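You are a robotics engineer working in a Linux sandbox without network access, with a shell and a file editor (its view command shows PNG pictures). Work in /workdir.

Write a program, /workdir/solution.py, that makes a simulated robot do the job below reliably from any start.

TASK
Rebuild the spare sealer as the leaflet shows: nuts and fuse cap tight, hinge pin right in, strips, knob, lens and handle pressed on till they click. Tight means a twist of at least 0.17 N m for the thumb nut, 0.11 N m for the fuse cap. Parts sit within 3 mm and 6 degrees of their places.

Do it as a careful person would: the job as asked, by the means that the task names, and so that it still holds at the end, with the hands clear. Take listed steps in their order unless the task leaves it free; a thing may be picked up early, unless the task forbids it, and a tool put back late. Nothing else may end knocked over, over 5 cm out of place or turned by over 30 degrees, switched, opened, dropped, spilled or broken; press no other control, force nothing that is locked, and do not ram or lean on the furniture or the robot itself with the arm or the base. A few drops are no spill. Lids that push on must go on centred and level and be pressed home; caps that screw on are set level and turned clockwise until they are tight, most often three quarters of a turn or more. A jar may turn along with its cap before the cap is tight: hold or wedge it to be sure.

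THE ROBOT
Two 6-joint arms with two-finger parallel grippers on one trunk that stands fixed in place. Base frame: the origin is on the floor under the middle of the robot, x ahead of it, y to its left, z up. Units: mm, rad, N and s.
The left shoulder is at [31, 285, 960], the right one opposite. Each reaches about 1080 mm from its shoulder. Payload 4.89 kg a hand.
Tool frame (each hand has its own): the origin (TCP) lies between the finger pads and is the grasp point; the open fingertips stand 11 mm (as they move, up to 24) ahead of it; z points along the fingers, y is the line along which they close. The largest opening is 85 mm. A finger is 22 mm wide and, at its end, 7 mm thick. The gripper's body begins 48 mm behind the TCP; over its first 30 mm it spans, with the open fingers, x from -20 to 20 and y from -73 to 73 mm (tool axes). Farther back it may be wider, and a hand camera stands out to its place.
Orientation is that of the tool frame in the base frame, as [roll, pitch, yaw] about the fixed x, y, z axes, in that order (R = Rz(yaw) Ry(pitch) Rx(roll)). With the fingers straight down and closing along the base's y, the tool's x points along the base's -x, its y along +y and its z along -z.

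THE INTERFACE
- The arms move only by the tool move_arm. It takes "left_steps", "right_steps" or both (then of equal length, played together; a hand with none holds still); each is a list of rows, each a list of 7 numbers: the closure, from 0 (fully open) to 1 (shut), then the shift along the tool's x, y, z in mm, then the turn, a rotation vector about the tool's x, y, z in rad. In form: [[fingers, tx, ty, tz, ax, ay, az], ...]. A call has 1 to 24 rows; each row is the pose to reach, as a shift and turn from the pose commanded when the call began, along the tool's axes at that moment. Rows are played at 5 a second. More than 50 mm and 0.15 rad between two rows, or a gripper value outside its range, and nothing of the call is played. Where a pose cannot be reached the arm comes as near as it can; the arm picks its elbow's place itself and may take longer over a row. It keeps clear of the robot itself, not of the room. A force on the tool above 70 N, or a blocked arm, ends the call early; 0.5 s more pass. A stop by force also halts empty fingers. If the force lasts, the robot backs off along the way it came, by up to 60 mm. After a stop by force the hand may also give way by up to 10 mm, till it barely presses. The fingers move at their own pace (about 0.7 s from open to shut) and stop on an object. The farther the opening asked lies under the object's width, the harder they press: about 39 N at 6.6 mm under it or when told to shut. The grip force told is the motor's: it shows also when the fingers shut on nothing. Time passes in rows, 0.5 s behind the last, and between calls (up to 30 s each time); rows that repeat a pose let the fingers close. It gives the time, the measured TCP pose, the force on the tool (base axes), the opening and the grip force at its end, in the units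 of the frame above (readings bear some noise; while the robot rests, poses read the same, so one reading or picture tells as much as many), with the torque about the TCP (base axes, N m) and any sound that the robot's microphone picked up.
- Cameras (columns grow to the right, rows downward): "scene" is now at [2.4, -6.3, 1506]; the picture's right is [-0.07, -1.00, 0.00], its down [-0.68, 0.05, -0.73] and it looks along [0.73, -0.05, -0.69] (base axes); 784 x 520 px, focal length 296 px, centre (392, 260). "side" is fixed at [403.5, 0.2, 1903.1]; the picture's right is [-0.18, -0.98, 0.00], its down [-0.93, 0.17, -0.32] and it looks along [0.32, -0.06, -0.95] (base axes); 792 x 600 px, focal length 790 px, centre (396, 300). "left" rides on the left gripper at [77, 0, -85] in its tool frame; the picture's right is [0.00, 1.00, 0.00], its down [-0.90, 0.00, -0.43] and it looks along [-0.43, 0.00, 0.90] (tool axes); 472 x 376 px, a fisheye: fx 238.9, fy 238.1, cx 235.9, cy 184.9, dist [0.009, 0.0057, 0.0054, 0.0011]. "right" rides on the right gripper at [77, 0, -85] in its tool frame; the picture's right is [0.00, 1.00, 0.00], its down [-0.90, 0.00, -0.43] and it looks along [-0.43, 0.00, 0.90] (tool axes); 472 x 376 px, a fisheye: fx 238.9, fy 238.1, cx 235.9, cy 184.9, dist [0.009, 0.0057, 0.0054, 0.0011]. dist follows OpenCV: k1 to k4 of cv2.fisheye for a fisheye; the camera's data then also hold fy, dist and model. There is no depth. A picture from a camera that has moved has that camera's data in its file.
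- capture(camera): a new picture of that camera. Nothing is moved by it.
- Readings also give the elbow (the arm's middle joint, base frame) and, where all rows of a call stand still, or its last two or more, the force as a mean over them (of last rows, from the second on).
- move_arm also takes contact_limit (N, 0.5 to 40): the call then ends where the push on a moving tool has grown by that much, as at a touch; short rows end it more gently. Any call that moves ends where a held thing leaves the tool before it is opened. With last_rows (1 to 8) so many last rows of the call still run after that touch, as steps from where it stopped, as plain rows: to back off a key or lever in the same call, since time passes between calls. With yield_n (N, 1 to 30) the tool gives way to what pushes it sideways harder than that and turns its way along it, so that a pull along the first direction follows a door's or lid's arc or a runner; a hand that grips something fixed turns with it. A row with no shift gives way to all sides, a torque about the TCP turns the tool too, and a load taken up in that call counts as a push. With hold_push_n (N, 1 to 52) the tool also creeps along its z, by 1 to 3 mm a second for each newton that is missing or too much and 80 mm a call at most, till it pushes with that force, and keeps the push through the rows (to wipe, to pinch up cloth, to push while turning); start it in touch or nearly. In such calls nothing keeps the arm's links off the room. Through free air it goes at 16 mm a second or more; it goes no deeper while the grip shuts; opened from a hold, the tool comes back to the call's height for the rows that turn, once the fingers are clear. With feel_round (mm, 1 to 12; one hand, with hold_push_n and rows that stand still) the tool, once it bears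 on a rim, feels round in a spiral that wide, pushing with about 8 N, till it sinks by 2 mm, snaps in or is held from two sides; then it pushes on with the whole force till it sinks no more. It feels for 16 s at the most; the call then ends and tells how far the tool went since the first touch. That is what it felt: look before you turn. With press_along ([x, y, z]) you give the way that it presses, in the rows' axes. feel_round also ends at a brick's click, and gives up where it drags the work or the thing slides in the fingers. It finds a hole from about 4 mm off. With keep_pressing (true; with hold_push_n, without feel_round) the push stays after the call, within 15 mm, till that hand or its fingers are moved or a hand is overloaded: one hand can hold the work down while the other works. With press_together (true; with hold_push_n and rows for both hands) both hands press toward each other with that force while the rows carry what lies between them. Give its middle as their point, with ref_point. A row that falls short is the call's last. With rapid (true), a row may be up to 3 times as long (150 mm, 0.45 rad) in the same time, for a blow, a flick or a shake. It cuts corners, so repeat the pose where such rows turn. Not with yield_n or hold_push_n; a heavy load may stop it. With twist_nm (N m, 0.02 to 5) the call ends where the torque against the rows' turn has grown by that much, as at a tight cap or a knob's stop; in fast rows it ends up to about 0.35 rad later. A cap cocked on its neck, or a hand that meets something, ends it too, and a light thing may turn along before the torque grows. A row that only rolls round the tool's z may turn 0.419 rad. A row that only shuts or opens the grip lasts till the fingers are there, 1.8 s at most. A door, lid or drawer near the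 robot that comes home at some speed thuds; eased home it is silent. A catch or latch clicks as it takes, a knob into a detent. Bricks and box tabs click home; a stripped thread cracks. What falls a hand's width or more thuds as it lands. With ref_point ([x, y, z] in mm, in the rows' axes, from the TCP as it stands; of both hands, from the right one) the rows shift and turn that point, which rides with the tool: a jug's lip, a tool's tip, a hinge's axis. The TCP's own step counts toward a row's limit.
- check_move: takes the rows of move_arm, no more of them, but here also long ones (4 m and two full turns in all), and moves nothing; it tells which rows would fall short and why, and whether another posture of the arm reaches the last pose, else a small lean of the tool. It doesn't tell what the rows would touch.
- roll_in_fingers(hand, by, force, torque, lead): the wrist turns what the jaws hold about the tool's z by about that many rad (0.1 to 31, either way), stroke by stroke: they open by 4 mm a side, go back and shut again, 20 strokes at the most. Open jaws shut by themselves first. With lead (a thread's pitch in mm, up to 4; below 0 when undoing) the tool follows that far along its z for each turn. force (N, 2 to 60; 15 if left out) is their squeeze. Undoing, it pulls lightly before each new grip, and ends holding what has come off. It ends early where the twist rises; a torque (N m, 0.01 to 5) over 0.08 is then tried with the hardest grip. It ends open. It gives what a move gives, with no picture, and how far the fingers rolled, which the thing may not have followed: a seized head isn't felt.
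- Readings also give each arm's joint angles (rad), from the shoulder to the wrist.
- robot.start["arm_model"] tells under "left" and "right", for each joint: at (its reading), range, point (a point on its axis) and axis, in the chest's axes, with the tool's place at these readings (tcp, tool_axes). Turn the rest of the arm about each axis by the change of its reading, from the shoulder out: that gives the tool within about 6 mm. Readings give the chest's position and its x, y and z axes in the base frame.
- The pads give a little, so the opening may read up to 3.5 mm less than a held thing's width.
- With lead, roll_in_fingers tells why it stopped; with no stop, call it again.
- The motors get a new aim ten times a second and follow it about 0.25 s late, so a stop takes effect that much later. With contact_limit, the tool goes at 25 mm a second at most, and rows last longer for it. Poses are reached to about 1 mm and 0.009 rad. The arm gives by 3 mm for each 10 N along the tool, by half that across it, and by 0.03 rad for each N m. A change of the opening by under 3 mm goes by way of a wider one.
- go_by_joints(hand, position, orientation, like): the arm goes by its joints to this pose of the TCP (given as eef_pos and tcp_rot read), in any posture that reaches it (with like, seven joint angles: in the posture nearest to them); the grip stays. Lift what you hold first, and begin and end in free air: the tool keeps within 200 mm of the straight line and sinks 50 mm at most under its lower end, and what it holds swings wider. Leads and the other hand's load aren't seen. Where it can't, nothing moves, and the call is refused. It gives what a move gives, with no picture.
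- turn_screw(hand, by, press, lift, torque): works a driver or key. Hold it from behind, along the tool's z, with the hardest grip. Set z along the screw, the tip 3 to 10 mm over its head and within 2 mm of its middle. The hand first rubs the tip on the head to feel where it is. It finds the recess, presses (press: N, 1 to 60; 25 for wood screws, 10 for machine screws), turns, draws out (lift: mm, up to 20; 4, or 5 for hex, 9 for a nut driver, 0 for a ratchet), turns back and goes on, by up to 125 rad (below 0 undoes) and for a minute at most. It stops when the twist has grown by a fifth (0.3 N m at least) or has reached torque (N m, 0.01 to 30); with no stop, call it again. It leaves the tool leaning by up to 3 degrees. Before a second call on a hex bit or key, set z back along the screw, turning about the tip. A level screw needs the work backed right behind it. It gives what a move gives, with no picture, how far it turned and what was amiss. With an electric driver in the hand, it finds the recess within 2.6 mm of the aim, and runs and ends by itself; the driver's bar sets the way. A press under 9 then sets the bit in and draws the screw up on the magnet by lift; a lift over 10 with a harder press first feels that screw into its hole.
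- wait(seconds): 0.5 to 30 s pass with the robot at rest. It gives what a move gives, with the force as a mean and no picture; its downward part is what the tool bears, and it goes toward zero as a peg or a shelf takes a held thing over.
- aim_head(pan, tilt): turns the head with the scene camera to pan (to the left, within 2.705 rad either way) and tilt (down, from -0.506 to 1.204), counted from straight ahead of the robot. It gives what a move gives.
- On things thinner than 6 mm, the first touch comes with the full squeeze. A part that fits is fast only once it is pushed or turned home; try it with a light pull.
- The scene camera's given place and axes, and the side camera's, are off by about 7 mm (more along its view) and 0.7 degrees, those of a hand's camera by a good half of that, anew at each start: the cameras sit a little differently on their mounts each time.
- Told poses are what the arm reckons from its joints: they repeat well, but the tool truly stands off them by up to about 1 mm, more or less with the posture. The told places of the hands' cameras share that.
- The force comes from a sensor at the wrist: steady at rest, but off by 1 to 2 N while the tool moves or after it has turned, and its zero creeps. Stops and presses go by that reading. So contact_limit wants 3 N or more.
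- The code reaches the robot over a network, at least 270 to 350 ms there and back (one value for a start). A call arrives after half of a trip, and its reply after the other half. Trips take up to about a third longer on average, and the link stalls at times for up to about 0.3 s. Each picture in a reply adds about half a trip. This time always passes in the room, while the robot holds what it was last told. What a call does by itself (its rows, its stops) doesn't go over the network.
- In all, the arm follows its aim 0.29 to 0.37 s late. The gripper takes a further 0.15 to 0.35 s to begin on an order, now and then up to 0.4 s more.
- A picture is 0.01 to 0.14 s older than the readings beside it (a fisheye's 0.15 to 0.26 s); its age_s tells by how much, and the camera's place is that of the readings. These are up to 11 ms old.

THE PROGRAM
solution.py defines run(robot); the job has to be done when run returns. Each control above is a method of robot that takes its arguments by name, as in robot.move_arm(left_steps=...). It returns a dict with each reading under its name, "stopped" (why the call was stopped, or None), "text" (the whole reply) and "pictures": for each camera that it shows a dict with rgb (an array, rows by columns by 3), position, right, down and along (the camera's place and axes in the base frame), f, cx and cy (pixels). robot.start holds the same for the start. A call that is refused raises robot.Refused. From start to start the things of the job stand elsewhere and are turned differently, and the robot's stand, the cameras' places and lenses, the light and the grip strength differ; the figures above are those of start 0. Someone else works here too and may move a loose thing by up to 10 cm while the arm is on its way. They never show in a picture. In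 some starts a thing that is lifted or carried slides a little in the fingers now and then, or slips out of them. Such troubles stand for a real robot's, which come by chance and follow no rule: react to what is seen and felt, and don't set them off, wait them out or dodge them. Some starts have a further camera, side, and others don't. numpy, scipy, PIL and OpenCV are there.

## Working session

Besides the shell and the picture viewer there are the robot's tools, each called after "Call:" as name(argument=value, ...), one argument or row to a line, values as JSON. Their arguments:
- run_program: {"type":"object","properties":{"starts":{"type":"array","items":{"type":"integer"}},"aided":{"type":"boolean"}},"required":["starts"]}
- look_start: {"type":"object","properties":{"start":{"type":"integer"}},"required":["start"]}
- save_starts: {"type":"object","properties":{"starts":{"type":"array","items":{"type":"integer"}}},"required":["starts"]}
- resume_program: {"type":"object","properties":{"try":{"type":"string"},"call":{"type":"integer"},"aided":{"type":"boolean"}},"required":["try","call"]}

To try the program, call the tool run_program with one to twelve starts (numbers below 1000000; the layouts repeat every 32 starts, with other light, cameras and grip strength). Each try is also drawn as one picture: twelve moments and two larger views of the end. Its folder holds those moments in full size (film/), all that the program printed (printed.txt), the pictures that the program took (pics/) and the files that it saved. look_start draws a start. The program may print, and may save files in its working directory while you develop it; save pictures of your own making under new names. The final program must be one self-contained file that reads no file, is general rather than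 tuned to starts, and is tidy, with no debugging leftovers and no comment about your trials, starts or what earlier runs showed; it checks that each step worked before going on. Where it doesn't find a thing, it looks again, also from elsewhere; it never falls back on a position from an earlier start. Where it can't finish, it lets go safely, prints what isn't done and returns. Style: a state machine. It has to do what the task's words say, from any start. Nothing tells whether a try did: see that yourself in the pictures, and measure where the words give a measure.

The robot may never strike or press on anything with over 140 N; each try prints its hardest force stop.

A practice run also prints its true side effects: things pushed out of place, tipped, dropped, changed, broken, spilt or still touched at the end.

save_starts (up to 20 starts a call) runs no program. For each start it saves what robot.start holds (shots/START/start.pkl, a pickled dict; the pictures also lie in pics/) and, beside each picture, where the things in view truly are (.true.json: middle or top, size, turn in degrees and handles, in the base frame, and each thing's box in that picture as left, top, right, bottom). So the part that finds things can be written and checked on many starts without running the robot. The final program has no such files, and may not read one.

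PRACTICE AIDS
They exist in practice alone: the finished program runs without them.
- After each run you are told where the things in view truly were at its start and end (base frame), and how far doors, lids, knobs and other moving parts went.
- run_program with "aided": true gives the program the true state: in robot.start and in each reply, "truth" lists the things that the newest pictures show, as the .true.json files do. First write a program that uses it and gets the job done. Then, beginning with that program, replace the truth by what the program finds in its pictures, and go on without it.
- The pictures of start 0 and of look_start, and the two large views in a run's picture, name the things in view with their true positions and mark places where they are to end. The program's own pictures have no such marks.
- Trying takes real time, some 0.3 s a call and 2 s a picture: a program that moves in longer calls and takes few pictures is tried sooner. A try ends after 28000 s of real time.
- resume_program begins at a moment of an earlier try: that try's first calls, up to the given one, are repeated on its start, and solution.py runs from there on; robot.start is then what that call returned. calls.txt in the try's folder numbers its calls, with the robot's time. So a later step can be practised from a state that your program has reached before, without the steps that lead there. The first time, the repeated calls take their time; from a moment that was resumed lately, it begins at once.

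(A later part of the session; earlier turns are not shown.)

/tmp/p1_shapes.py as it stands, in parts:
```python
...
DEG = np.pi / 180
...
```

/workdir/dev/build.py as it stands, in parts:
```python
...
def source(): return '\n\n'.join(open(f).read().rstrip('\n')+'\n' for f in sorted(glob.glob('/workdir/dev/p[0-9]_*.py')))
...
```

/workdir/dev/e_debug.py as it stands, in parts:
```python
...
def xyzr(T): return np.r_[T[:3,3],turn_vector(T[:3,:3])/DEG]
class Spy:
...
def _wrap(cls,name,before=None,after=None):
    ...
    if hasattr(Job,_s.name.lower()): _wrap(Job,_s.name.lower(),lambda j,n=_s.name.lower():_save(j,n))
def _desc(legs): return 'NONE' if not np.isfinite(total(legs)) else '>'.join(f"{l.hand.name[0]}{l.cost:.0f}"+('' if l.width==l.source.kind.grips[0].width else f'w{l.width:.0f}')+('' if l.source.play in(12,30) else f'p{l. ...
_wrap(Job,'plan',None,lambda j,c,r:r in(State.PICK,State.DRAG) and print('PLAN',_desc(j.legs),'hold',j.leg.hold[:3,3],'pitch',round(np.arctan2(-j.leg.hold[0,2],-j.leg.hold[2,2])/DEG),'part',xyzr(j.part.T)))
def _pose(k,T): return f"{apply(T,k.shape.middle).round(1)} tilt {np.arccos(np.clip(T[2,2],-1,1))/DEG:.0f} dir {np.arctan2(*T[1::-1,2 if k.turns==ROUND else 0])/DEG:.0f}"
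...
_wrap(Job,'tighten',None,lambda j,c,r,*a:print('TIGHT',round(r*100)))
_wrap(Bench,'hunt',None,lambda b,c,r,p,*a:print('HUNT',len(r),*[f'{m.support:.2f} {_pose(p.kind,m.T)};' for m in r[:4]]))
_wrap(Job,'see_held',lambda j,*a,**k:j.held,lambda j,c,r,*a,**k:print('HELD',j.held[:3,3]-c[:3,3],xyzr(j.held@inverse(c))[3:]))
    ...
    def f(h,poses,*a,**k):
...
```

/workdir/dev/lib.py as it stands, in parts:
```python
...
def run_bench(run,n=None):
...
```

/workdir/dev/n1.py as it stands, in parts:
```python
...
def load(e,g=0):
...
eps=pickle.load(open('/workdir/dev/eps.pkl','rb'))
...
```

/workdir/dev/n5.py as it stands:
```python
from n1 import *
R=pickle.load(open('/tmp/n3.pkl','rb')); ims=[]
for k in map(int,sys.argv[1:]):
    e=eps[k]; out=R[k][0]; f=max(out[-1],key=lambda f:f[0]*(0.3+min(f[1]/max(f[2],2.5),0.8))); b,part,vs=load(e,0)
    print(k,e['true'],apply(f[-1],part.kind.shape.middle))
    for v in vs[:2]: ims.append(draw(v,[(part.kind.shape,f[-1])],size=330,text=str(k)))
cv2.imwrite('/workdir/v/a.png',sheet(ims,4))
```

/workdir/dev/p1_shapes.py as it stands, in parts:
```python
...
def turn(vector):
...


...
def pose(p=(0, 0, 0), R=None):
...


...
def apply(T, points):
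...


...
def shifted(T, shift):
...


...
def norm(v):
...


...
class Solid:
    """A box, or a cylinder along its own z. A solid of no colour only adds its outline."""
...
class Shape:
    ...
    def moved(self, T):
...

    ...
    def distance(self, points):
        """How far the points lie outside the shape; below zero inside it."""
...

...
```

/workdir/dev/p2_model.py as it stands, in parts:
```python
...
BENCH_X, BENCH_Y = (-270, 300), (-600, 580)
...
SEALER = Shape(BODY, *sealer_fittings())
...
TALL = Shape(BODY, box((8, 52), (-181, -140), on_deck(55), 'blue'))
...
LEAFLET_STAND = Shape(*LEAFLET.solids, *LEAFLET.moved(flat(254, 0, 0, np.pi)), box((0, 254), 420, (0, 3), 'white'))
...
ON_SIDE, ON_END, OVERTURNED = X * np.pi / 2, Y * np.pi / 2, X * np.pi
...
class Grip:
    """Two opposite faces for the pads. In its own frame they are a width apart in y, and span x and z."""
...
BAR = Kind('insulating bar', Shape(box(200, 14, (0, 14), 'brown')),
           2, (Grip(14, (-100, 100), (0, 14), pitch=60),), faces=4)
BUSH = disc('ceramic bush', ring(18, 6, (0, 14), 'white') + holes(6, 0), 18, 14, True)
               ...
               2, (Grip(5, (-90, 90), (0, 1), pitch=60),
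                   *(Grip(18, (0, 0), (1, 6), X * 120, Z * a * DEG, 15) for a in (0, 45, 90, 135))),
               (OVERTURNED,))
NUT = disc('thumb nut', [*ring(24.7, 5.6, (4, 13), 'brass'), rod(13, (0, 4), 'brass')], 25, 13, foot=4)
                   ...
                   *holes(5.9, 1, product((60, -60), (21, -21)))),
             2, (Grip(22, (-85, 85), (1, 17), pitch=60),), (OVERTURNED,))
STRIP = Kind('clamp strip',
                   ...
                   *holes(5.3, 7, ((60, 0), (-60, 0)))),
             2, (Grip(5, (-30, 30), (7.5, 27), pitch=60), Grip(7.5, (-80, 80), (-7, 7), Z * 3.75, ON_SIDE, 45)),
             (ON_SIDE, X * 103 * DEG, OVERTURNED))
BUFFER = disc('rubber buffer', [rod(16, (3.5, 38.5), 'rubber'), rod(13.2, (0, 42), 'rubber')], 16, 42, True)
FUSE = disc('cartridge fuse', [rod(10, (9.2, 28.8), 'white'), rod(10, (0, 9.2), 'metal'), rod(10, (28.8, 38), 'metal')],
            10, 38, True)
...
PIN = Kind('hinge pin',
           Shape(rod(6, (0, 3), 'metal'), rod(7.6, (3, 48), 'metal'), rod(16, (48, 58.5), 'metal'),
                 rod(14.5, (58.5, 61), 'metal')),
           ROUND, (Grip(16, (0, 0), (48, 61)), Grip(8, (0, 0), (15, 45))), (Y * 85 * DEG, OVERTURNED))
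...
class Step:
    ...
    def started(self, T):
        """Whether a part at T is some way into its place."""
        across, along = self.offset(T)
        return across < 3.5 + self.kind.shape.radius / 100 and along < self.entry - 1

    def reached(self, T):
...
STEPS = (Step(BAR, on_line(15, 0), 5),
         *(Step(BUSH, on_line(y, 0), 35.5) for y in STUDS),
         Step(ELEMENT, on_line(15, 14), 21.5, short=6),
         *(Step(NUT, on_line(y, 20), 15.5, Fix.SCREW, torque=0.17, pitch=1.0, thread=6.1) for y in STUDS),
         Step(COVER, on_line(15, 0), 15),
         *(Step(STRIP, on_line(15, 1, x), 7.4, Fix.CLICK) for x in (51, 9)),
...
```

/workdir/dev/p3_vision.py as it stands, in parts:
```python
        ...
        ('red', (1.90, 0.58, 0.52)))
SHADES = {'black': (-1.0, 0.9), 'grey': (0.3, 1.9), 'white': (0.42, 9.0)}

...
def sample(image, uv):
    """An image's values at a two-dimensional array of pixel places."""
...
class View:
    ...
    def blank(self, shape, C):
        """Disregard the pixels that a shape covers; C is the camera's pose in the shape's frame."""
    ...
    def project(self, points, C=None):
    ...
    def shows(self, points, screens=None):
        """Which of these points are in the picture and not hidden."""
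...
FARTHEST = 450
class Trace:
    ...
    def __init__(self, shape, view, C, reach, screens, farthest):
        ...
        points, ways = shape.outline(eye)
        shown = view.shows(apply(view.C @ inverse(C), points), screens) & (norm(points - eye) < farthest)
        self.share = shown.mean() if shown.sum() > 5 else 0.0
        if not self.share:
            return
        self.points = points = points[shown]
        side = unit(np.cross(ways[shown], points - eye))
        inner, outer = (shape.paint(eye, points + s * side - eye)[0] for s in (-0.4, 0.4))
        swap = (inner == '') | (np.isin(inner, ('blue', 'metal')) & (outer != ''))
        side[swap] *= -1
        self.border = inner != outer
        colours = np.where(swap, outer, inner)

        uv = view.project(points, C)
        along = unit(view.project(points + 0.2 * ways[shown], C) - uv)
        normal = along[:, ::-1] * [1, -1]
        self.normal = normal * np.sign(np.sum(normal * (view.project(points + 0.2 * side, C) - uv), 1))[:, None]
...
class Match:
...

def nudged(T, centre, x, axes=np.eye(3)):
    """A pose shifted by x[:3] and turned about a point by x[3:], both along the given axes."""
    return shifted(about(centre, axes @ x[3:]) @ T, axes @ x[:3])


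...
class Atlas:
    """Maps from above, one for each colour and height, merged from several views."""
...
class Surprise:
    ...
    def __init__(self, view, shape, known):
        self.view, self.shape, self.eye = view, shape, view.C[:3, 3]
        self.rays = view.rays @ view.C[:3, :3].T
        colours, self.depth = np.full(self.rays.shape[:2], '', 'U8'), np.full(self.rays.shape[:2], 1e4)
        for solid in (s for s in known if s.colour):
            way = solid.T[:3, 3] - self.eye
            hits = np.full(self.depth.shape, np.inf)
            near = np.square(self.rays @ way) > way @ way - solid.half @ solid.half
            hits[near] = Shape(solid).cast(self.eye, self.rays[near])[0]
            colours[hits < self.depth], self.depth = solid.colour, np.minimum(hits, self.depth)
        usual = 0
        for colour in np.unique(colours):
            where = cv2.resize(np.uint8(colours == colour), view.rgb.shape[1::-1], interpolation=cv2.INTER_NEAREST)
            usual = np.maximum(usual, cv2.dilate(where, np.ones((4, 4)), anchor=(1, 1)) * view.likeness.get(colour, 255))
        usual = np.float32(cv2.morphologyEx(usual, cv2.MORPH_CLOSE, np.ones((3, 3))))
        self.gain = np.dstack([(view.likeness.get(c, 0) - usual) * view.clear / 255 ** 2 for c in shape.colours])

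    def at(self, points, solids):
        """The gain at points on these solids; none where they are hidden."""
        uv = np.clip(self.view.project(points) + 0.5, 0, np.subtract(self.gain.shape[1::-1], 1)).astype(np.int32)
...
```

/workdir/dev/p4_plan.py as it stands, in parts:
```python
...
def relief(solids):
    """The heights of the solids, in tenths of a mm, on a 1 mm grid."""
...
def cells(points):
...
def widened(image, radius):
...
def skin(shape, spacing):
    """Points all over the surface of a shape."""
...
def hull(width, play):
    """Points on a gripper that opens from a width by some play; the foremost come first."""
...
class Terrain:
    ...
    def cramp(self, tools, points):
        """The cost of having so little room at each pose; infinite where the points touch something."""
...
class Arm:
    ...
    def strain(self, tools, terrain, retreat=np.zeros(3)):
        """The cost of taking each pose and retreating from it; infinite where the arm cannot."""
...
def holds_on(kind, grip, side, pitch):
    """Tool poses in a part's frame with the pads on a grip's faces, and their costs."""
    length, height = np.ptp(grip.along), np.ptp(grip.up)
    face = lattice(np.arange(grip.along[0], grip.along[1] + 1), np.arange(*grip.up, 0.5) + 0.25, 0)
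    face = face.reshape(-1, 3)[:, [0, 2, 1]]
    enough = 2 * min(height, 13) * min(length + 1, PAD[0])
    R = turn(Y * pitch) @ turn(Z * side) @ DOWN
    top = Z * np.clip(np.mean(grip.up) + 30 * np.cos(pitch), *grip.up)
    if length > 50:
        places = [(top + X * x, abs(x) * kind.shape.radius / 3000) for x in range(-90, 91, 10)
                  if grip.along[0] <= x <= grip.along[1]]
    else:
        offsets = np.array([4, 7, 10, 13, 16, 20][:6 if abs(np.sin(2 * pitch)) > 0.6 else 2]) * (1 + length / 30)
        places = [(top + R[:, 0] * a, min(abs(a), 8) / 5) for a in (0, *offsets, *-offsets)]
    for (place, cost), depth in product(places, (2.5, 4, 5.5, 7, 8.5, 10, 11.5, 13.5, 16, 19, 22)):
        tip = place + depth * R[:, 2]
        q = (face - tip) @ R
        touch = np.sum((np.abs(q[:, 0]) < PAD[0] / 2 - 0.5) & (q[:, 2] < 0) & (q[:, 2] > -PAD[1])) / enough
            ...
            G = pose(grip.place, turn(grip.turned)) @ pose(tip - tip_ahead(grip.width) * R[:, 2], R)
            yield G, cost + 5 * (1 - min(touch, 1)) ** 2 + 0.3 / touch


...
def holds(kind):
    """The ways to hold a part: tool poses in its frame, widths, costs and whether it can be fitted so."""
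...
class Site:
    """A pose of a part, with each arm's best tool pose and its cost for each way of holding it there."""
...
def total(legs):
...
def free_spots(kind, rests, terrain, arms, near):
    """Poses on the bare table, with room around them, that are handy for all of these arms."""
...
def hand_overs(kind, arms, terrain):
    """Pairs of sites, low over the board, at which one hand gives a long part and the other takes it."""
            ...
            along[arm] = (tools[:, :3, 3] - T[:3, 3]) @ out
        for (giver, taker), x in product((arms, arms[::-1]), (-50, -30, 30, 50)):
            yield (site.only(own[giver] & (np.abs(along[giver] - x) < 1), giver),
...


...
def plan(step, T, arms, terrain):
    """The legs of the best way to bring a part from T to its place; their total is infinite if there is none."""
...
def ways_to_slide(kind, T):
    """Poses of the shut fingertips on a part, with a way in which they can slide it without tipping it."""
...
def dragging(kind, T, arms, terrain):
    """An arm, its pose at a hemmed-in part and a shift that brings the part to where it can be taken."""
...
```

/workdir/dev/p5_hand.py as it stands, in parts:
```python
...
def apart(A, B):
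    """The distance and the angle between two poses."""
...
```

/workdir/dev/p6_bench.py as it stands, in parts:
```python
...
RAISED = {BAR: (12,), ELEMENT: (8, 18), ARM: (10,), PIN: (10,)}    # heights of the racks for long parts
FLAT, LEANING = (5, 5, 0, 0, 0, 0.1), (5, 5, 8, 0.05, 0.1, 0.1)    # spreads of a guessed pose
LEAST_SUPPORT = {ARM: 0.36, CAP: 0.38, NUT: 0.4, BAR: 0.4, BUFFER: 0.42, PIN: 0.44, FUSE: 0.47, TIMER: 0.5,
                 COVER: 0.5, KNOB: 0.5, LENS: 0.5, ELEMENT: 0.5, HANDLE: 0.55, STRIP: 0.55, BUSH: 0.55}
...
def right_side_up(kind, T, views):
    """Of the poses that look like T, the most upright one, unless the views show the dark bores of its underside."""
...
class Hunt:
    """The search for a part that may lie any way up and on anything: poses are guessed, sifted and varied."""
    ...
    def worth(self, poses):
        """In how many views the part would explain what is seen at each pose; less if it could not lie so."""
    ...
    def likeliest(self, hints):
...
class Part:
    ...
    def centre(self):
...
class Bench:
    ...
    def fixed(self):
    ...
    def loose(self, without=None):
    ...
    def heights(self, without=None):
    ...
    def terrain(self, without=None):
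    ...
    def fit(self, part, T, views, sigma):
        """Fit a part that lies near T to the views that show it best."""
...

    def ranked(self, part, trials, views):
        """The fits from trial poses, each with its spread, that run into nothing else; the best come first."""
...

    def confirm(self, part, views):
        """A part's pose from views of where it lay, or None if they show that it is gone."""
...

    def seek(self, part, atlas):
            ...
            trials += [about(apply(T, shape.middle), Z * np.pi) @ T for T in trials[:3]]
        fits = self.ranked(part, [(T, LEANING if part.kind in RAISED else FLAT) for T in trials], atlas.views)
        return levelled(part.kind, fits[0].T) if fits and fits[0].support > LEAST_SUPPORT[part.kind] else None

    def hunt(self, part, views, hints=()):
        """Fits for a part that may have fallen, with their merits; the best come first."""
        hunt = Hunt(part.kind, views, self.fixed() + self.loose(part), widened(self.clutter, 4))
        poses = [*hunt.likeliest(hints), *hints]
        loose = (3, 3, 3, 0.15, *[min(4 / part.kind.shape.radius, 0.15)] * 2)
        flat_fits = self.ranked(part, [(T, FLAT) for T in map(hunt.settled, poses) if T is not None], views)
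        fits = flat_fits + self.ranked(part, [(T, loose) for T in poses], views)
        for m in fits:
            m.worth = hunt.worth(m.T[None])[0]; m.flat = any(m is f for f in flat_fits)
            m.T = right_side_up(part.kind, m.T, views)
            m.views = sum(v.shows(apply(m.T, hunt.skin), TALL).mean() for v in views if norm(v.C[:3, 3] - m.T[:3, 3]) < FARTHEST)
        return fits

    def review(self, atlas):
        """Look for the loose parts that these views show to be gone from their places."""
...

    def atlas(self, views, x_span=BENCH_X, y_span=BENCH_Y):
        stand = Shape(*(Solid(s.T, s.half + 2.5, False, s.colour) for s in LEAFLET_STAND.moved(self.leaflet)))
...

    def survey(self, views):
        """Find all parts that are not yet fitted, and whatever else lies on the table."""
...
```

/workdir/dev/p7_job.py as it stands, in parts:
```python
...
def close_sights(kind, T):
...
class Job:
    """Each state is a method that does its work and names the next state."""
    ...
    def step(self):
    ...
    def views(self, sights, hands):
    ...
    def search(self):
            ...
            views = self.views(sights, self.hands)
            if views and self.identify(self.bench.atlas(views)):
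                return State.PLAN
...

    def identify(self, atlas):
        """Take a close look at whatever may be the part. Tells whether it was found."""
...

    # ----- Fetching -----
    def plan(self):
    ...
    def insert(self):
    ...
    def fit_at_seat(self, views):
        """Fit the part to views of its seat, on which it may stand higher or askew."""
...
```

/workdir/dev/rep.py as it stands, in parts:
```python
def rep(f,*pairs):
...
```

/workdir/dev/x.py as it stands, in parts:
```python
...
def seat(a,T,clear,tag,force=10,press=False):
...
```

View /workdir/v/a.png

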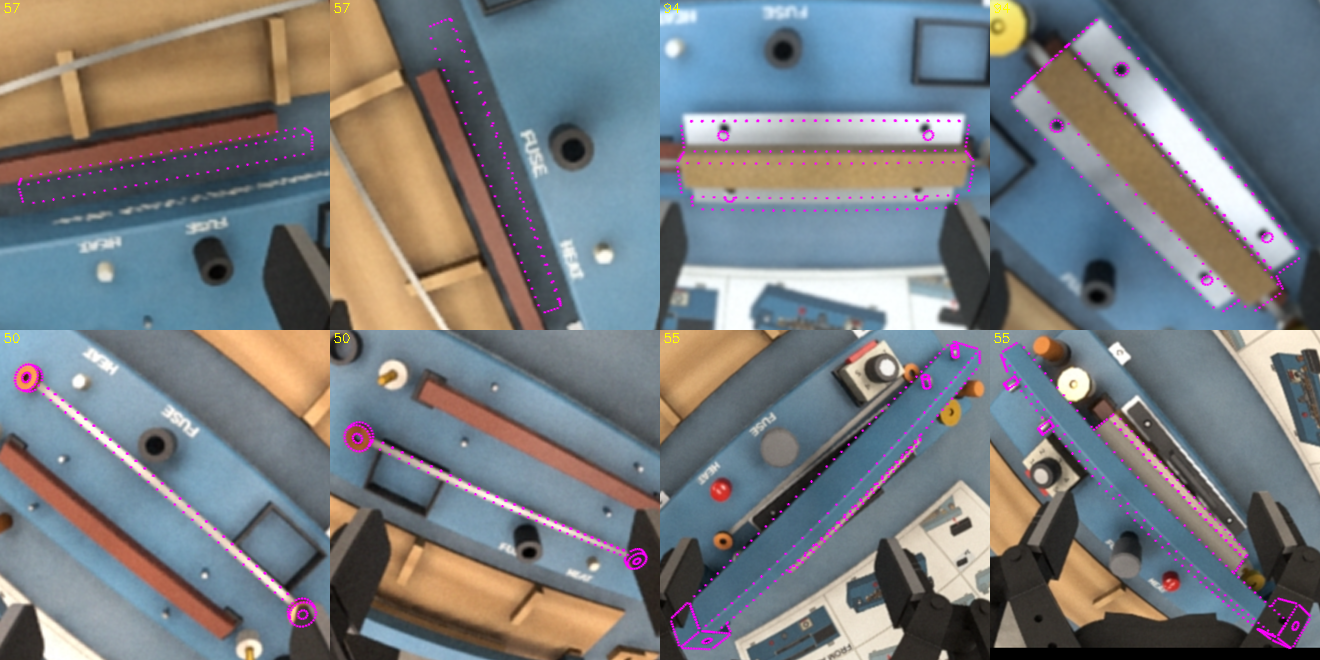

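```bash
cd /workdir/dev; cat > /tmp/a3.py <<'E'
import sys; sys.path.insert(0,'/workdir/dev')
from n1 import *
e=eps[57]; print(e['groups'])
for g in (0,1):
    b,part,vs=load(e,g); print([(v.table,round(float(v.tint),2)) for v in vs])
T=pose(e['true'][0][:3],turn(Z*np.pi/2))@pose(-BAR.shape.middle)
for v in vs:
    uv=v.project(apply(T,[(x,0,14) for x in (-60,0,60)]))[None]
    print(sample(v.rgb,uv)[0].mean(0),{k:int(sample(im,uv).mean()) for k,im in v.likeness.items() if sample(im,uv).mean()>20})
print([(p.kind.name,p.centre.round()) for p in b.parts if p.T is not None and p.kind.is_long])
R=pickle.load(open('/tmp/n3.pkl','rb'))
for o in R[57][0]: print([np.round(f[:7],2).tolist() for f in o][:5])
E
python3 /tmp/a3.py
```

```text
[[89, 91, 93], [95, 97, 99, 101]]
[(array([103., 120., 127.], dtype=float32), 0.21), (array([107., 124., 132.], dtype=float32), 0.21), (array([ 95., 110., 117.], dtype=float32), 0.21)]
[(array([106., 122., 130.], dtype=float32), 0.2), (array([106., 121., 129.], dtype=float32), 0.2), (array([101., 117., 124.], dtype=float32), 0.21), (array([ 98., 114., 122.], dtype=float32), 0.22)]
[68.33 77.33 83.33] {'table': 184, 'blue': 20, 'black': 48, 'grey': 48, 'white': 48, 'metal': 48}
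[80.33 91.33 95.  ] {'table': 193, 'black': 42, 'grey': 42, 'white': 42, 'metal': 42}
[ 86.67  98.   103.  ] {'table': 198, 'black': 30, 'grey': 43, 'white': 43, 'metal': 43}
[ 89.   100.67 107.67] {'table': 195, 'black': 32, 'grey': 48, 'white': 48, 'metal': 48}
[('heating element', array([-166.,   -2.,   16.])), ('glass cloth cover', array([ -4., 250.,   8.])), ('clamp strip', array([  7., 363.,  14.])), ('clamp strip', array([-122.,  475.,   14.])), ('spare sealer arm', array([ -43., -423.,   26.])), ('handle', array([-170.,  377.,   10.]))]
[[0.69, 2.59, 3.0, 1.0, 0.85, 0.0, 0.0], [0.69, 2.59, 3.0, 1.0, 0.88, 0.0, 0.0], [0.69, 2.59, 3.0, 1.0, 0.9, 0.0, 0.0], [0.69, 2.59, 3.0, 1.0, 0.84, 0.0, 0.0], [0.69, 2.65, 3.0, 1.0, 0.88, 0.0, 0.0]]
[[0.56, 0.95, 6.83, 1.0, 29.99, 0.0, 0.0], [0.56, 0.95, 6.83, 1.0, 30.01, 0.0, 0.0], [0.56, 0.95, 6.83, 1.0, 30.0, 0.0, 0.0], [0.56, 0.95, 6.83, 1.0, 30.01, 0.0, 0.0], [0.55, 0.94, 6.83, 1.0, 29.97, 0.0, 0.0]]
```

```bash
cd /workdir/dev; python3 - <<'E'
from rep import rep
rep('p6_bench.py',
("    def ranked(self","    def confirm"),'''    def ranked(self, part, trials, views, sigma):
        """The fits from trial poses, the best first."""
        fits = best_first(self.fit(part, T, views, sigma) for T in trials)
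        fits += [self.fit(part, m.T, views, sigma) for m in fits[:2]]
        return best_first(m for m in fits if m.seen > 0.8)

''',
"""        fits = self.ranked(part, [(T, LEANING if part.kind in RAISED else FLAT) for T in trials], atlas.views)
""","""        solid, core = Shape(*SEALER.solids, *self.loose(part)), skin(shape, 6)
        fits = [m for m in self.ranked(part, trials, atlas.views, LEANING if part.kind in RAISED else FLAT)
                if solid.distance(apply(m.T, core)).min() > -3 and solid.distance(apply(m.T, shape.centre[0]))[0] > -1.5]
""",
("    def hunt(self","    def review"),'''    def hunt(self, part, views, hints=()):
        """Fits for a part that may have fallen. Their support also counts how much of the views they explain."""
        hunt = Hunt(part.kind, self.without_leaflet(views), self.fixed() + self.loose(part), widened(self.clutter, 4))
        poses = [*hunt.likeliest(hints), *hints]
        settled = [T for T in map(hunt.settled, poses) if T is not None]
        free = (3, 3, 3, 0.15, *[min(4 / part.kind.shape.radius, 0.15)] * 2)
        for trials, sigma, odds in ((settled, FLAT, 1), (poses, free, 0.94 if part.kind.is_long else 0.88)):
            for m in self.ranked(part, trials, views, sigma):
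                showing = sum(view.shows(apply(m.T, hunt.skin), TALL).mean()
                              for view in views if apart(view.C, m.T)[0] < FARTHEST)
                share = np.clip(hunt.worth(m.T[None])[0] / max(showing, 2.5), 0, 0.8)
                yield Match(right_side_up(part.kind, m.T, views), odds * m.support * (0.3 + share), m.seen)

''',
("    def atlas(self","    def survey"),'''    def without_leaflet(self, views):
        stand = Shape(*(Solid(s.T, s.half + 2.5, False, s.colour) for s in LEAFLET_STAND.moved(self.leaflet)))
        for view in views:
            view.blank(stand, view.C)
        return views

    def atlas(self, views):
        return Atlas(self.without_leaflet(views), BENCH_X, BENCH_Y, 2, TALL)

''')
rep('p3_vision.py',"def nudged(","""def best_first(matches):
    return sorted(matches, key=lambda m: -m.support)


def nudged(""")
rep('p7_job.py',"self.identify(self.bench.atlas(views))","self.identify(views)",
("    def identify(self","    # ----- Fetching"),'''    def candidates(self, views, hints=()):
        """Where the part may be, the likeliest first."""
        return best_first([self.fit_at_seat(views), *self.bench.hunt(self.part, views, hints)]) if views else []

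    def identify(self, views):
        """Take a close look at whatever may be the part. Tells whether it was found."""
        bench, part, kind = self.bench, self.part, self.part.kind
        bench.review(bench.atlas(views))
        places, best = [], Match(None, 0.8 * LEAST_SUPPORT[kind], 0)
        for suspect in self.candidates(views):
            if suspect.support < 0.12 or len(places) > 2 or best.support > LEAST_SUPPORT[kind] + 0.08:
                break
            part.T = suspect.T
            if all(norm(part.centre - place) > 15 for place in places):
                places.append(part.centre)
                closer = self.views(close_sights(kind, part.T), self.hands)
                best = best_first([best, *self.candidates(closer, [part.T])])[0]
        part.T = best.T
        if part.T is not None:
            bench.clutter[widened(relief(part.solids), 5) > 0] = 0
        return part.T is not None

''')
rep('p2_model.py',
"""                   *(Grip(18, (0, 0), (1, 6), X * 120, Z * a * DEG, 15) for a in (0, 45, 90, 135))),
""","""                   Grip(5, (-90, 90), (0, 1), Z, OVERTURNED, 45), Grip(6, (-8, 8), (-8, 8), (120, 0, 3), ON_SIDE, 15),
                   *(Grip(18, (0, 0), (1, 6), X * 120, Z * a * DEG, 15) for a in (0, 45, 90, 135))),
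""",
"2, (Grip(22, (-85, 85), (1, 17), pitch=60),), (OVERTURNED,))","""2, (Grip(22, (-85, 85), (1, 17), pitch=60), Grip(17, (-85, 85), (-22, 4), Z * 8.5, ON_SIDE, 15),
                 Grip(60, (-85, 85), (0, 1), Z, OVERTURNED, 45)),
             (OVERTURNED,))""",
"Z * 3.75, ON_SIDE, 45)),","Z * 3.75, ON_SIDE, 45),\n                 Grip(14, (-80, 80), (0, 7), Z * 7, OVERTURNED, 45)),",
"""        return across < 3.5 + self.kind.shape.radius / 100 and along < self.entry - 1
""","""        upright = T[:3, 2] @ self.seat[:3, 2] > np.cos(20 * DEG)
        return upright and across < 3.5 + self.kind.shape.radius / 100 and along < self.entry - 1
""")
rep('p4_plan.py',"(-50, -30, 30, 50))","(-120, -50, -30, 30, 50, 120))")
rep('e_debug.py',"_wrap(Bench,'hunt',None,lambda b,c,r,p,*a:print('HUNT',len(r),*[f'{m.support:.2f} {_pose(p.kind,m.T)};' for m in r[:4]]))","_wrap(Job,'candidates',None,lambda j,c,r,*a:print('HUNT',len(r),*[f'{m.support:.2f} {_pose(j.part.kind,m.T)};' for m in r[:7:3]]))")
E
cat > n3.py <<'E'
from n1 import *
def err(kind,T,true):
    c=apply(T,kind.shape.middle); t=min(true,key=lambda t:norm(c-t[:3])); tilt=np.arccos(np.clip(T[2,2],-1,1))/DEG; tt=t[4]
    if kind is BAR: tt=abs((tt+45)%90-45)
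    if kind in(BUSH,BUFFER,FUSE): tt=min(tt,180-tt)
    if kind is PIN: tt=tilt
    return norm(c-t[:3]),tilt,tt
def one(k):
    e=eps[k]; out=[]; hints=[]
    for g in range(min(len(e['groups']),3)):
        b,part,vs=load(e,g); j=Job(None); j.bench=b; j.index=e['index']; t=time.time()
        if g and (len(vs)>4 or min(norm((np.mean([v.C[:3,3] for v in vs],0)-t[:3])[:2]) for t in e['true'])>90): continue
        fits=j.candidates(vs,hints); m=fits[0]
        out.append((m.support,*err(part.kind,m.T,e['true']),m.T))
        if g: break
        hints=[m.T]
    return k,out
if __name__=='__main__':
    from multiprocessing import Pool
    R=pickle.load(open('/tmp/n3b.pkl','rb')) if os.path.exists('/tmp/n3b.pkl') else {}
    N=dict(Pool(2).map(one,eval(sys.argv[1]),1)); R.update(N); pickle.dump(R,open('/tmp/n3b.pkl','wb')); n=0
    for k,out in N.items():
        e=eps[k]; kind=STEPS[e['index']].kind; f=out[-1]
        if f[1]<4.5 and abs(f[2]-f[3])<9 and f[0]>0.9*LEAST_SUPPORT[kind] and out[0][1]<15: n+=1
        else: print(k,e['run'][1:3]+'s'+e['run'][9:],kind.name.split()[-1],'guess'*e.get('guess',0),f'true t{f[3]:.0f}:',*[f"s{f[0]:.2f} e{f[1]:.0f} t{f[2]:.0f} |" for f in out])
    print(n,len(N))
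E
time python3 n3.py 'range(141)' 2>&1 | tail -30; python3 lg.py 016_start9 'heating element: the fingers did not' -16
```

```text
24 14s8 pin  true t180: s0.21 e108 t28 | s0.24 e2 t180 |
26 14s8 pin  true t85: s0.70 e2 t85 | s0.20 e3 t85 |
29 15s14 handle guess true t180: s0.84 e0 t0 | s0.84 e0 t0 |
30 15s14 handle guess true t0: s0.88 e0 t180 | s0.79 e1 t179 |
46 16s11 pin  true t86: s0.25 e935 t86 |
50 16s23 element guess true t180: s0.80 e8 t3 | s0.79 e7 t3 |
55 16s23 arm guess true t108: s0.51 e12 t61 | s0.45 e11 t60 |
57 16s24 bar  true t0: s0.76 e3 t3 | s0.78 e30 t0 |
103 16s29 arm  true t0: s0.41 e1 t0 | s0.27 e1 t0 |
113 16s30 strip  true t0: s0.82 e2 t103 | s0.10 e150 t59 |
124 16s7 bar  true t0: s0.54 e0 t0 | s0.62 e2 t45 |
130 141
-- 016_start9
#186 capture right [[-149.3, 0.4, 61.0, -90, 0]]
HELD [1.05 0.02 0.74] [0.05 -0. -0.09]
#187 t428 r1 > [-146.6 -120.4 79.4] F -0.1 0.1 0.1 M -0.03 0.02 0.0 g 18.0 24.8
#188 t430 r6 conta4 > [-146.7 -120.5 51.7] F 0.6 0.2 -0.6 M -0.05 0.1 0.0 g 18.0 25.0
#189 t433 r11 conta3 > [-146.8 -119.7 42.5] F -0.3 0.0 -0.7 M -0.02 -0.01 -0.01 g 18.0 24.8 row 8: TOUCH
#190 t434 r1 > [-146.8 -119.8 42.6] F -0.5 0.4 -0.3 M -0.06 -0.08 -0.01 g 30.0 0.1
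#191 t436 r1 > [-146.7 -119.9 50.7] F -0.5 0.5 -0.8 M -0.09 -0.08 0.0 g 30.0 0.0
== plan 3 heating element t435.6 call191 cpu56
PLAN r0 hold [0. 0. 22.45] pitch 0 part [-148. 0. 18. 0. 0. 90.]
== pick 3 heating element t435.6 call191 cpu57
#192 t439 r9 > [-147.8 0.1 83.7] F 2.6 1.5 1.4 M -0.29 0.36 0.12 g 60.0 0.2
#193 capture right [[-148.6, 4.0, 21.0, -90, 0]]
#194 t441 r1 > [-147.9 3.3 83.6] F 2.8 0.8 1.8 M -0.22 0.39 0.13 g 16.8 0.0
#195 t444 r11 conta5 > [-147.9 3.1 40.5] F 0.6 0.7 -0.1 M -0.1 0.08 0.01 g 16.8 0.1
#196 t446 r1 > [-148.1 3.3 42.8] F 0.4 0.3 5.0 M -0.03 0.16 0.0 g 0.0 15.9
heating element: the fingers did not get it
real	4m31.845s
user	8m48.226s
sys	0m5.951s
```

```bash
cd /workdir; for i in 0 3 6 7 15 16 17; do echo "step $i: $(for f in runs/015_*/log.txt; do grep -A1 "== plan $i " $f | grep PLAN | head -1 | sed -E 's/ +/ /g; s/PLAN \S+ hold (.*) part.*/\1/; s/\[ /[/'; done | sort | uniq -c | tr -s ' ' | tr '\n' ';' | cut -c1-330)"; done; cd dev; sed -i "s#R=pickle.load(open('/tmp/n3.pkl','rb'))#R=pickle.load(open('/tmp/n3b.pkl','rb'))#; s#out=R\[k\]\[0\]; f=max.*b,part,vs=load(e,0)#f=R[k][-1]; b,part,vs=load(e,1)#" n5.py; python3 n5.py 26 103 113 124
```

```text
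step 0:  1 [-3.61 0. 27.49] pitch -15; 1 [-57.39 0. 33.79] pitch 7; 1 [-73.61 0. 27.49] pitch -15; 1 [-82.41 0. 32.3 ] pitch -7; 4 [0. 0. 24.46] pitch 0; 1 [11.63 0. 26.35] pitch 7; 1 [40. 0. 27.96] pitch 0; 1 [40. 0. 32.46] pitch 0; 1 [41.63 0. 26.35] pitch 7;
step 3:  4 [-2.6 0. 20.78] pitch -7; 1 [-5.55 0. 21.72] pitch -15; 4 [0. 0. 19.45] pitch 0; 2 [0. 0. 22.45] pitch 0; 1 [120. 0. 25.85] pitch 0;
step 6:  1 [-14.66 0. 28.25] pitch -23; 2 [-3.15 0. 28.76] pitch -15; 1 [-33.15 0. 28.76] pitch -15; 3 [-4.66 0. 28.25] pitch -23; 1 [-44.66 0. 28.25] pitch -23; 2 [0. 0. 27.17] pitch 0; 2 [0. 0. 29.17] pitch 0;
step 7:  1 [-1.04 0. 34.88] pitch -7; 1 [-20. 0. 42.45] pitch 0; 2 [-24.39 0. 43.37] pitch -15; 6 [0. 0. 34.95] pitch 0; 2 [0. 0. 42.45] pitch 0;
step 15:  1 [-50.71 0. 55.96] pitch -38; 2 [0. 0. 43.1] pitch 0; 1 [0. 0. 46.1] pitch 0; 3 [0.14 0. 43.09] pitch 7; 4 [0.28 0. 43.06] pitch 15; 1 [0.42 0. 43.02] pitch 23;
step 16:  1 [-19.82 0. 36.53] pitch -82; 6 [17.79 0. 65.77] pitch 75; 1 [19.22 0. 64.98] pitch 82; 2 [19.24 0. 66.15] pitch 75; 1 [19.75 0. 61.02] pitch 82;
step 17:  5 [-0.78 0. 26.92] pitch -7; 3 [-1.54 0. 26.77] pitch -15; 3 [0. 0. 23.97] pitch 0;
26 [[-118.7, -139.5, 10.7, 83, 165]] [-118.03 -141.55   12.32]
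103 [[-212.9, -0.6, 35.4, -90, 0]] [-211.92   -0.24   35.89]
113 [[112.7, 147.7, 6.5, -107, 103], [-3.3, 434.3, 13.5, 15, 0]] [-28.05 581.91  13.18]
124 [[-2.4, -17.4, 56.2, 92, 0]] [ -2.73 -17.29  58.37]
```

View /workdir/v/a.png

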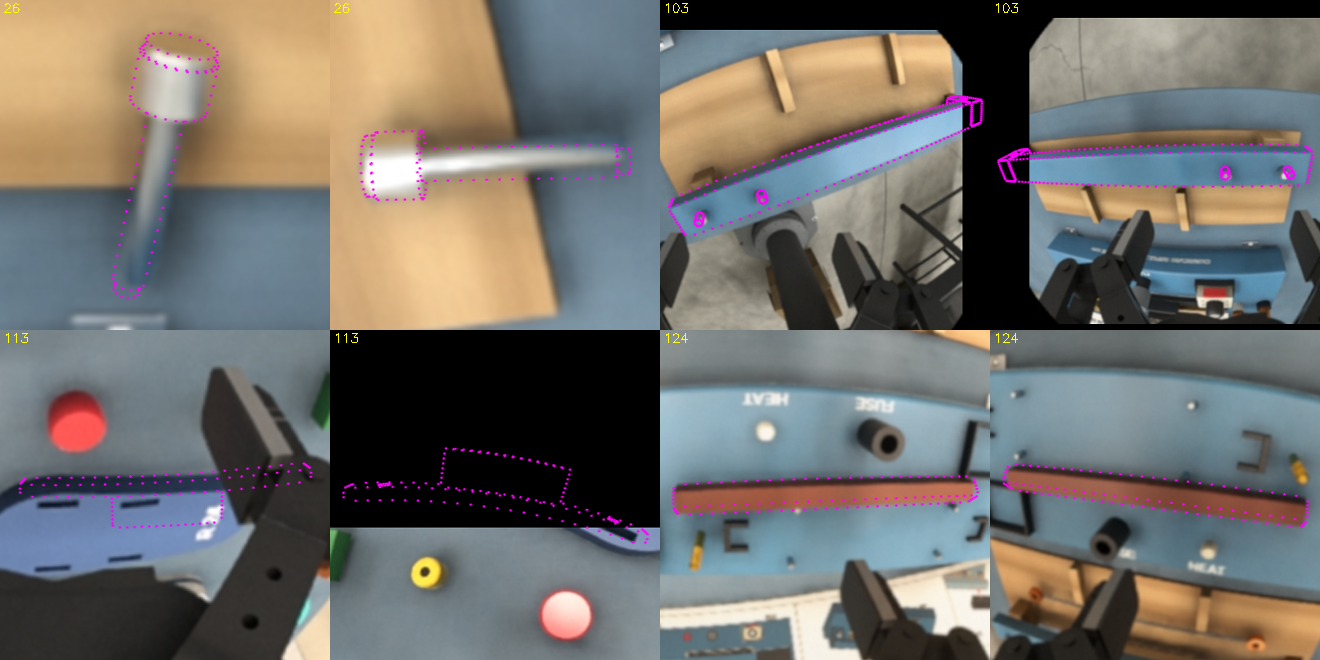

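```bash
cd /workdir/dev; python3 - <<'E'
from rep import rep
rep('p6_bench.py',"0.94 if part.kind.is_long else 0.88","0.85")
rep('p3_vision.py',"""for c in shape.colours])

    def at""","""for c in shape.colours])
        self.gain[(self.gain < 0) & np.isin(shape.colours, GLOSSY) & (view.likeness['table'] > 100)[..., None]] *= 0.4

    def at""","SHADES = {","GLOSSY = ('blue', 'metal')                 # these may look like the table\nSHADES = {","np.isin(inner, ('blue', 'metal'))","np.isin(inner, GLOSSY)")
rep('p7_job.py',"""                best = best_first([best, *self.candidates(closer, [part.T])])[0]
""","""                for found in self.candidates(closer, [part.T])[:1]:
                    if norm(apply(found.T, kind.shape.middle) - part.centre) < 8:
                        found.support = max(found.support, (found.support + suspect.support) / 2)
                    best = best_first([best, found])[0]
""")
rep('p4_plan.py',"+ 0.3 / touch","+ 0.3 / touch + 4 / depth ** 2")
E
cat > n6.py <<'E'
from n1 import *
R=pickle.load(open('/tmp/n3b.pkl','rb'))
def desc(legs): return 'NONE' if not np.isfinite(total(legs)) else '>'.join(f"{l.hand.name[0]}{l.cost:.0f}"+('' if l.width==l.source.kind.grips[0].width else f'w{l.width:.0f}')+('' if l.source.play in(12,30) else f'p{l.source.play}')+'^'*l.goal.aloft for l in legs)
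def setup(k):
    e=eps[k]; b,d=run_bench(e['run'],e['call']); part=b.parts[e['index']]; part.T=max(R[k],key=lambda f:f[0]+0.3*(f is R[k][-1]))[-1]
    return b,part,STEPS[e['index']],[Arm(h[0],h[1]) for h in d['hands']]
def one(k):
    e=eps[k]; b,part,step,arms=setup(k)
    if step.started(part.T): return ''
    t=time.time(); legs=plan(step,part.T,arms,b.terrain(part)); s=desc(legs)
    if total(legs)<6 and legs[0].source.play>4: return ''
    if s=='NONE' or legs[0].source.least>5.5 or legs[0].source.play<7:
        w=dragging(part.kind,part.T,arms,b.terrain(part)); s+=' drag '+str(w and w[2][:2].round())
    return f"{k} {part.kind.name.split()[-1]} {part.centre.round()} t{np.arccos(part.T[2,2].clip(-1,1))/DEG:.0f} {s} {time.time()-t:.0f}s\n"
if __name__=='__main__':
    from multiprocessing import Pool
    import re
    print(re.sub(r'\.? +',' ',''.join(Pool(2).map(one,eval(sys.argv[1]),1))))
E
python3 n3.py '[24,26,46,103,124,55]+[k for k,e in enumerate(eps) if e["index"]==15 or e["run"]=="016_start28"]'; time python3 n6.py 'range(141)'
```

```text
24 14s8 pin  true t180: s0.20 e9 t178 | s0.25 e2 t180 |
26 14s8 pin  true t81: s0.71 e2 t85 | s0.22 e1 t81 |
46 16s11 pin  true t74: s0.22 e936 t74 |
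103 16s29 arm  true t0: s0.37 e1 t0 | s0.26 e2 t1 |
55 16s23 arm guess true t108: s0.47 e12 t61 | s0.41 e11 t60 |
15 20
0 bar [ 102 -108 7.] t0 r8 3s
4 bar [143 82 7.] t0 l8 3s
7 arm [-85 -59 26.] t0 NONE drag [ -8 220.] 1s
12 bush [90 -3 7.] t0 NONE drag [ 18 -30.] 4s
13 bush [ 95 -10 7.] t0 r6 1s
24 pin [ -22 -162 80.] t180 r8w8>r1 13s
30 handle [-110 223 12.] t179 r5^>l5w21>r5w21^>l4 11s
34 bar [142 81 7.] t3 l7 2s
35 arm [-88 -58 26.] t0 NONE drag None 0s
41 element [-95 6 3.] t180 NONE drag None 0s
43 strip [-35 429 7.] t90 l2w8>r7w8^>l4 15s
46 pin [-198 -563 22.] t74 NONE drag None 0s
53 strip [140 224 5.] t103 l8w8^>r6 17s
55 arm [17 13 96.] t60 r8 drag [-1 15.] 1s
56 bar [-86 -34 7.] t0 l14p7 drag [-14 -5.] 3s
57 bar [-81 -14 7.] t0 NONE drag [-22 -27.] 2s
58 bar [-104 -38 6.] t3 l7 1s
61 strip [ 98 209 5.] t103 l8w8^>r4>l4 16s
62 strip [-24 288 14.] t180 l6w14^>r10w8^>l5 18s
63 bar [ 19 226 7.] t0 r7p7 0s
65 cover [ 18 266 9.] t180 NONE drag [ 3 15.] 18s
69 bar [143 80 7.] t0 l8 3s
70 bar [154 43 7.] t0 l13 drag [-51 141.] 6s
72 element [-182 1 9.] t0 l2w18>l2 2s
74 strip [ 6 64 72.] t107 r7w8^>l4>l4 17s
75 strip [-31 50 68.] t145 l7w8>l6w8^>r6 20s
76 module [-210 285 18.] t0 NONE drag [ -0 -15.] 5s
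77 knob [-157 -384 9.] t0 NONE drag [-15 0.] 19s
78 knob [-143 -384 9.] t0 NONE drag [15 0.] 21s
79 knob [-130 -384 9.] t0 NONE drag [15 0.] 20s
81 element [-104 3 3.] t0 l4w18>l2 3s
85 strip [-50 286 7.] t90 NONE drag None 20s
86 strip [-51 300 7.] t90 NONE drag None 18s
87 strip [-51 314 7.] t90 NONE drag None 20s
88 strip [-50 329 7.] t90 NONE drag None 18s
89 strip [-51 344 7.] t90 NONE drag None 19s
90 strip [-15 29 56.] t90 r12w8p7^>l5 drag None 12s
91 arm [-3 8 79.] t110 l8w18^>r4>r1 8s
92 bar [31 15 58.] t33 r7 drag None 1s
97 arm [-91 3 18.] t103 NONE drag None 0s
104 arm [ 46 -494 15.] t90 r4w18>l7w18^>r4 8s
106 handle [-67 343 11.] t180 l5^>r5w21>r5w21^>l5 12s
109 element [-83 3 3.] t0 r5w18>l2 3s
112 strip [129 127 5.] t103 NONE drag [-22 27.] 3s
113 strip [111 148 5.] t103 l6w8>r8w8^>l3>l4 18s
115 arm [10 16 93.] t75 l7w18>l7w18^>r4>r1 8s
116 bar [150 44 7.] t0 l13 drag [-50 87.] 6s
117 bar [117 135 7.] t0 l7 3s
119 element [-92 5 3.] t0 r4w18>l2 2s
120 cover [ 89 185 49.] t155 NONE drag None 9s
121 strip [ 66 290 7.] t90 l6w8^>r4>l3 19s
123 arm [-11 8 85.] t144 NONE drag None 0s
130 arm [-4 16 92.] t122 r11w18^>l3 9s
136 element [-86 8 3.] t0 r4w18>r1 3s
140 strip [-12 76 61.] t78 r13p4 drag None 11s

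real	4m25.168s
user	8m34.862s
sys	0m1.277s
```

```bash
cd /workdir/dev; cat > /tmp/a4.py <<'E'
import sys; sys.path.insert(0,'/workdir/dev')
from n6 import *
for k in (7,35,97):
    b,part,step,arms=setup(k); te=b.terrain(part); T=part.T; kind=part.kind
    print(k,xyzr(T),[(p.kind.name,p.centre.round()) for p in b.parts if not p.fitted and p is not part])
    points=apply(T,skin(kind.shape,4)); points=points[te.heights[cells(points)]<10*points[:,2]+15]
    for tools,way in ways_to_slide(kind,T):
        for L in range(0,260,5):
            m=points+way*L; hit=te.heights[cells(m)]>10*m[:,2]+15
            if hit.any(): print('  way',way,'hit at',L,m[hit][0]); break
        print('  ',[(L,round(float(min((a.strain(pose(way*L)@tools,te,Z*50)+te.cramp(pose(way*L)@tools,hull(0,0))).min() for a in arms)),1),round(float(Site(kind,shifted(T,way*L),arms,te).least),1)) for L in (0,60,100,150,185,220)])
for k in (85,65,41):
    b,part,step,arms=setup(k); te=b.terrain(part); T=part.T; kind=part.kind; W=holds(kind)[1]
    def d(s): return {a.name[0]+str(w):round(float(c[W==w].min()),1) for a,c in s.cost.items() for w in set(W) if np.isfinite(c[W==w].min())}
    print(k,kind.name,xyzr(T),'src',d(Site(kind,T,arms,te,leans=(-8,0,8))),'goal',d(Site(kind,shifted(step.seat,Z*step.short),arms,te,4)),{float(w):int((W==w).sum()) for w in set(W)})
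    print('  ',{str(list(d(a))+list(d(c))) for a,c in hand_overs(kind,arms,te) if d(a) and d(c)})
E
python3 /tmp/a4.py
```

```text
7 [-84.65 -58.68   0.     0.    -0.   -87.91] [('hinge pin', array([-129., -302.,    6.])), ('handle', array([-215.,  365.,   10.]))]
   [(0, 0.1, inf), (60, 0.1, inf), (100, 0.1, inf), (150, 0.1, inf), (185, 0.1, inf), (220, 0.1, 9.8)]
  way [ 0.04 -1.   -0.  ] hit at 10 [ -79.61 -142.05    0.  ]
   [(0, 0.1, inf), (60, 0.1, inf), (100, 0.0, 2.1), (150, 0.1, 0.6), (185, 0.1, 0.3), (220, 0.1, 0.3)]
35 [-87.76 -58.28   0.     0.    -0.   -90.05] [('hinge pin', array([-129., -302.,    6.])), ('handle', array([-215.,  365.,   10.]))]
   [(0, 0.1, inf), (60, 0.1, inf), (100, 0.1, inf), (150, 0.1, inf), (185, 0.0, inf), (220, 0.0, inf)]
  way [-0. -1. -0.] hit at 55 [-102.99 -296.76    4.  ]
   [(0, 0.1, inf), (60, 0.1, inf), (100, 0.0, 2.1), (150, 0.1, 0.6), (185, 0.0, 0.3), (220, 0.0, 0.3)]
97 [-116.71    3.15   23.51  -79.08   78.14  -62.19] [('hinge pin', array([-244., -293.,    6.])), ('handle', array([-170.,  305.,   10.]))]
  way [-0.01  1.    0.  ] hit at 5 [ -77.15 -159.88   -0.56]
   [(0, 0.1, inf), (60, 0.1, inf), (100, 0.1, inf), (150, 0.1, inf), (185, 0.1, 2.8), (220, 0.1, 1.8)]
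  way [ 0.01 -1.   -0.  ] hit at 5 [ -77.4  -139.02   -0.56]
   [(0, 0.0, inf), (60, 0.1, inf), (100, 0.1, inf), (150, 0.1, 4.6), (185, 0.1, 2.8), (220, 0.1, 1.9)]
85 clamp strip [ -56.12  297.74    7.    -25.15  113.44 -113.44] src {'l7.5': 1.0, 'r7.5': 2.5} goal {'l5.0': 2.6, 'r5.0': 2.8} {5.0: 858, 14.0: 4692, 7.5: 2756}
   {"['r5.0', 'l7.5']", "['l7.5', 'r5.0']", "['r7.5', 'l5.0']", "['l5.0', 'r7.5']", "['l7.5', 'r14.0']", "['r14.0', 'l7.5']", "['l14.0', 'r7.5']", "['r7.5', 'l14.0']"}
65 glass cloth cover [ 17.69 266.06  17.   178.18  25.52  -0.  ] src {'l60': 1.1, 'r60': 1.4} goal {'l22': 4.3, 'r22': 1.9} {17.0: 1680, 60.0: 4700, 22.0: 1761}
   {"['l17', 'r22']", "['r22', 'l17']", "['l17', 'r60']", "['r60', 'l17']", "['l60', 'r17']", "['l22', 'r17']", "['r17', 'l60']", "['r17', 'l22']"}
41 heating element [-95.48   5.91   6.   124.83 129.68   0.  ] src {} goal {'l18': 1.4, 'l5': 0.3} {18.0: 1912, 5.0: 8149, 6.0: 416}
   {"['r6', 'l5']", "['l6', 'r5']", "['r5', 'l6']", "['l5', 'r6']"}
```

```bash
cd /workdir/dev; cat > /tmp/a5.py <<'E'
import sys; sys.path.insert(0,'/workdir/dev')
from n6 import *
for k in (85,65):
    b,part,step,arms=setup(k); te=b.terrain(part); T=part.T; kind=part.kind; G,W,C,M=holds(kind)
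    def d(s):
        o={}
        for a,c in s.cost.items():
            for i in np.flatnonzero(np.isfinite(c)&(np.abs(G[:,0,2])<0.01)): o.setdefault(f"{a.name[0]}{W[i]:.0f}{'+' if G[i,0,0]>0 else '-'}",set()).add(int(round(G[i,0,3])))
        return ' '.join(f'{k}:{min(v)}..{max(v)}' for k,v in o.items())
    print(k,'src',d(Site(kind,T,arms,te,leans=(-8,0,8))),'goal',d(Site(kind,shifted(step.seat,Z*step.short),arms,te,4,Z*20)))
    print('  ',sorted({d(a)+' > '+d(c) for a,c in hand_overs(kind,arms,te) if d(a) and d(c) and '30' not in d(a)}))
    sp=list(free_spots(kind,[0*Z,*kind.rests],te,arms,T[:3,3])); print(len(sp),sorted({d(Site(kind,s,arms,te)) for s in sp})[:8])
E
python3 /tmp/a5.py
```

```text
85 src l8-:-80..80 l8+:-80..80 goal 
   ['l14-:-50..-50 l14+:50..50 > r8+:-80..10', 'l14-:50..50 l14+:-50..-50 > r8-:30..80 r8+:-10..80', 'l8+:-50..-50 > r5-:-30..10', 'l8+:50..50 > r5-:-10..30', 'l8-:-50..-50 l8+:-50..-50 > r14-:-10..80 r14+:-80..10', 'l8-:50..50 > r14-:-80..10 r14+:-10..80', 'r14-:-50..-50 r14+:50..50 > l8-:-10..80', 'r14-:50..50 r14+:-50..-50 > l8-:-80..10 l8+:-80..-40', 'r8+:-50..-50 > l14-:-80..10 l14+:-10..80', 'r8-:-50..-50 > l5-:-10..30', 'r8-:50..50 > l5-:-30..10', 'r8-:50..50 r8+:50..50 > l14-:-10..80 l14+:-80..10']
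48 ['l14-:-80..-20 l14+:20..80 r14-:-80..80 r14+:-80..80', 'l14-:-80..80 l14+:-80..80', 'l5-:-30..30', 'l8+:-80..80', 'l8+:-80..80 r8-:60..80 r8+:60..80', 'l8-:-70..80 l8+:-70..80', 'l8-:-80..70 l8+:-80..70', 'l8-:-80..80']
65 src l60-:-70..70 l60+:-70..70 r60-:-70..-60 r60+:60..70 goal r22-:-80..80
   ['l17+:-50..-50 > r22-:-80..10', 'l17+:50..50 > r22-:-10..80', 'l17-:-50..-50 > r60-:-10..80 r60+:-80..10', 'l17-:50..50 > r60-:-80..10 r60+:-10..80', 'l22-:-50..-50 > r17-:-10..80', 'l22-:50..50 > r17-:-80..10 r17+:-80..-80', 'l60-:-50..-50 l60+:50..50 > r17+:-80..10', 'l60-:50..50 l60+:-50..-50 > r17-:80..80 r17+:-10..80', 'r17+:-50..-50 > l60-:-80..10 l60+:-10..80', 'r17+:50..50 > l60-:-10..80 l60+:-80..10', 'r17-:-50..-50 > l22-:-10..80', 'r17-:50..50 > l22-:-80..10', 'r22-:-50..-50 > l17+:-80..10', 'r22-:50..50 > l17-:70..80 l17+:-10..80', 'r60-:-50..-50 r60+:50..50 > l17-:-10..80', 'r60-:50..50 r60+:-50..-50 > l17-:-80..10 l17+:-80..-70']
16 ['l22-:-80..70 r22-:-80..80', 'l22-:-80..80', 'l22-:-80..80 r22-:-80..-40', 'l22-:-80..80 r22-:-80..80', 'l60-:-80..70 l60+:-70..80 r60-:-80..80 r60+:-80..80', 'l60-:-80..80 l60+:-80..80', 'l60-:-80..80 l60+:-80..80 r60-:-80..-40 r60+:40..80', 'l60-:-80..80 l60+:-80..80 r60-:-80..80 r60+:-80..80']
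```

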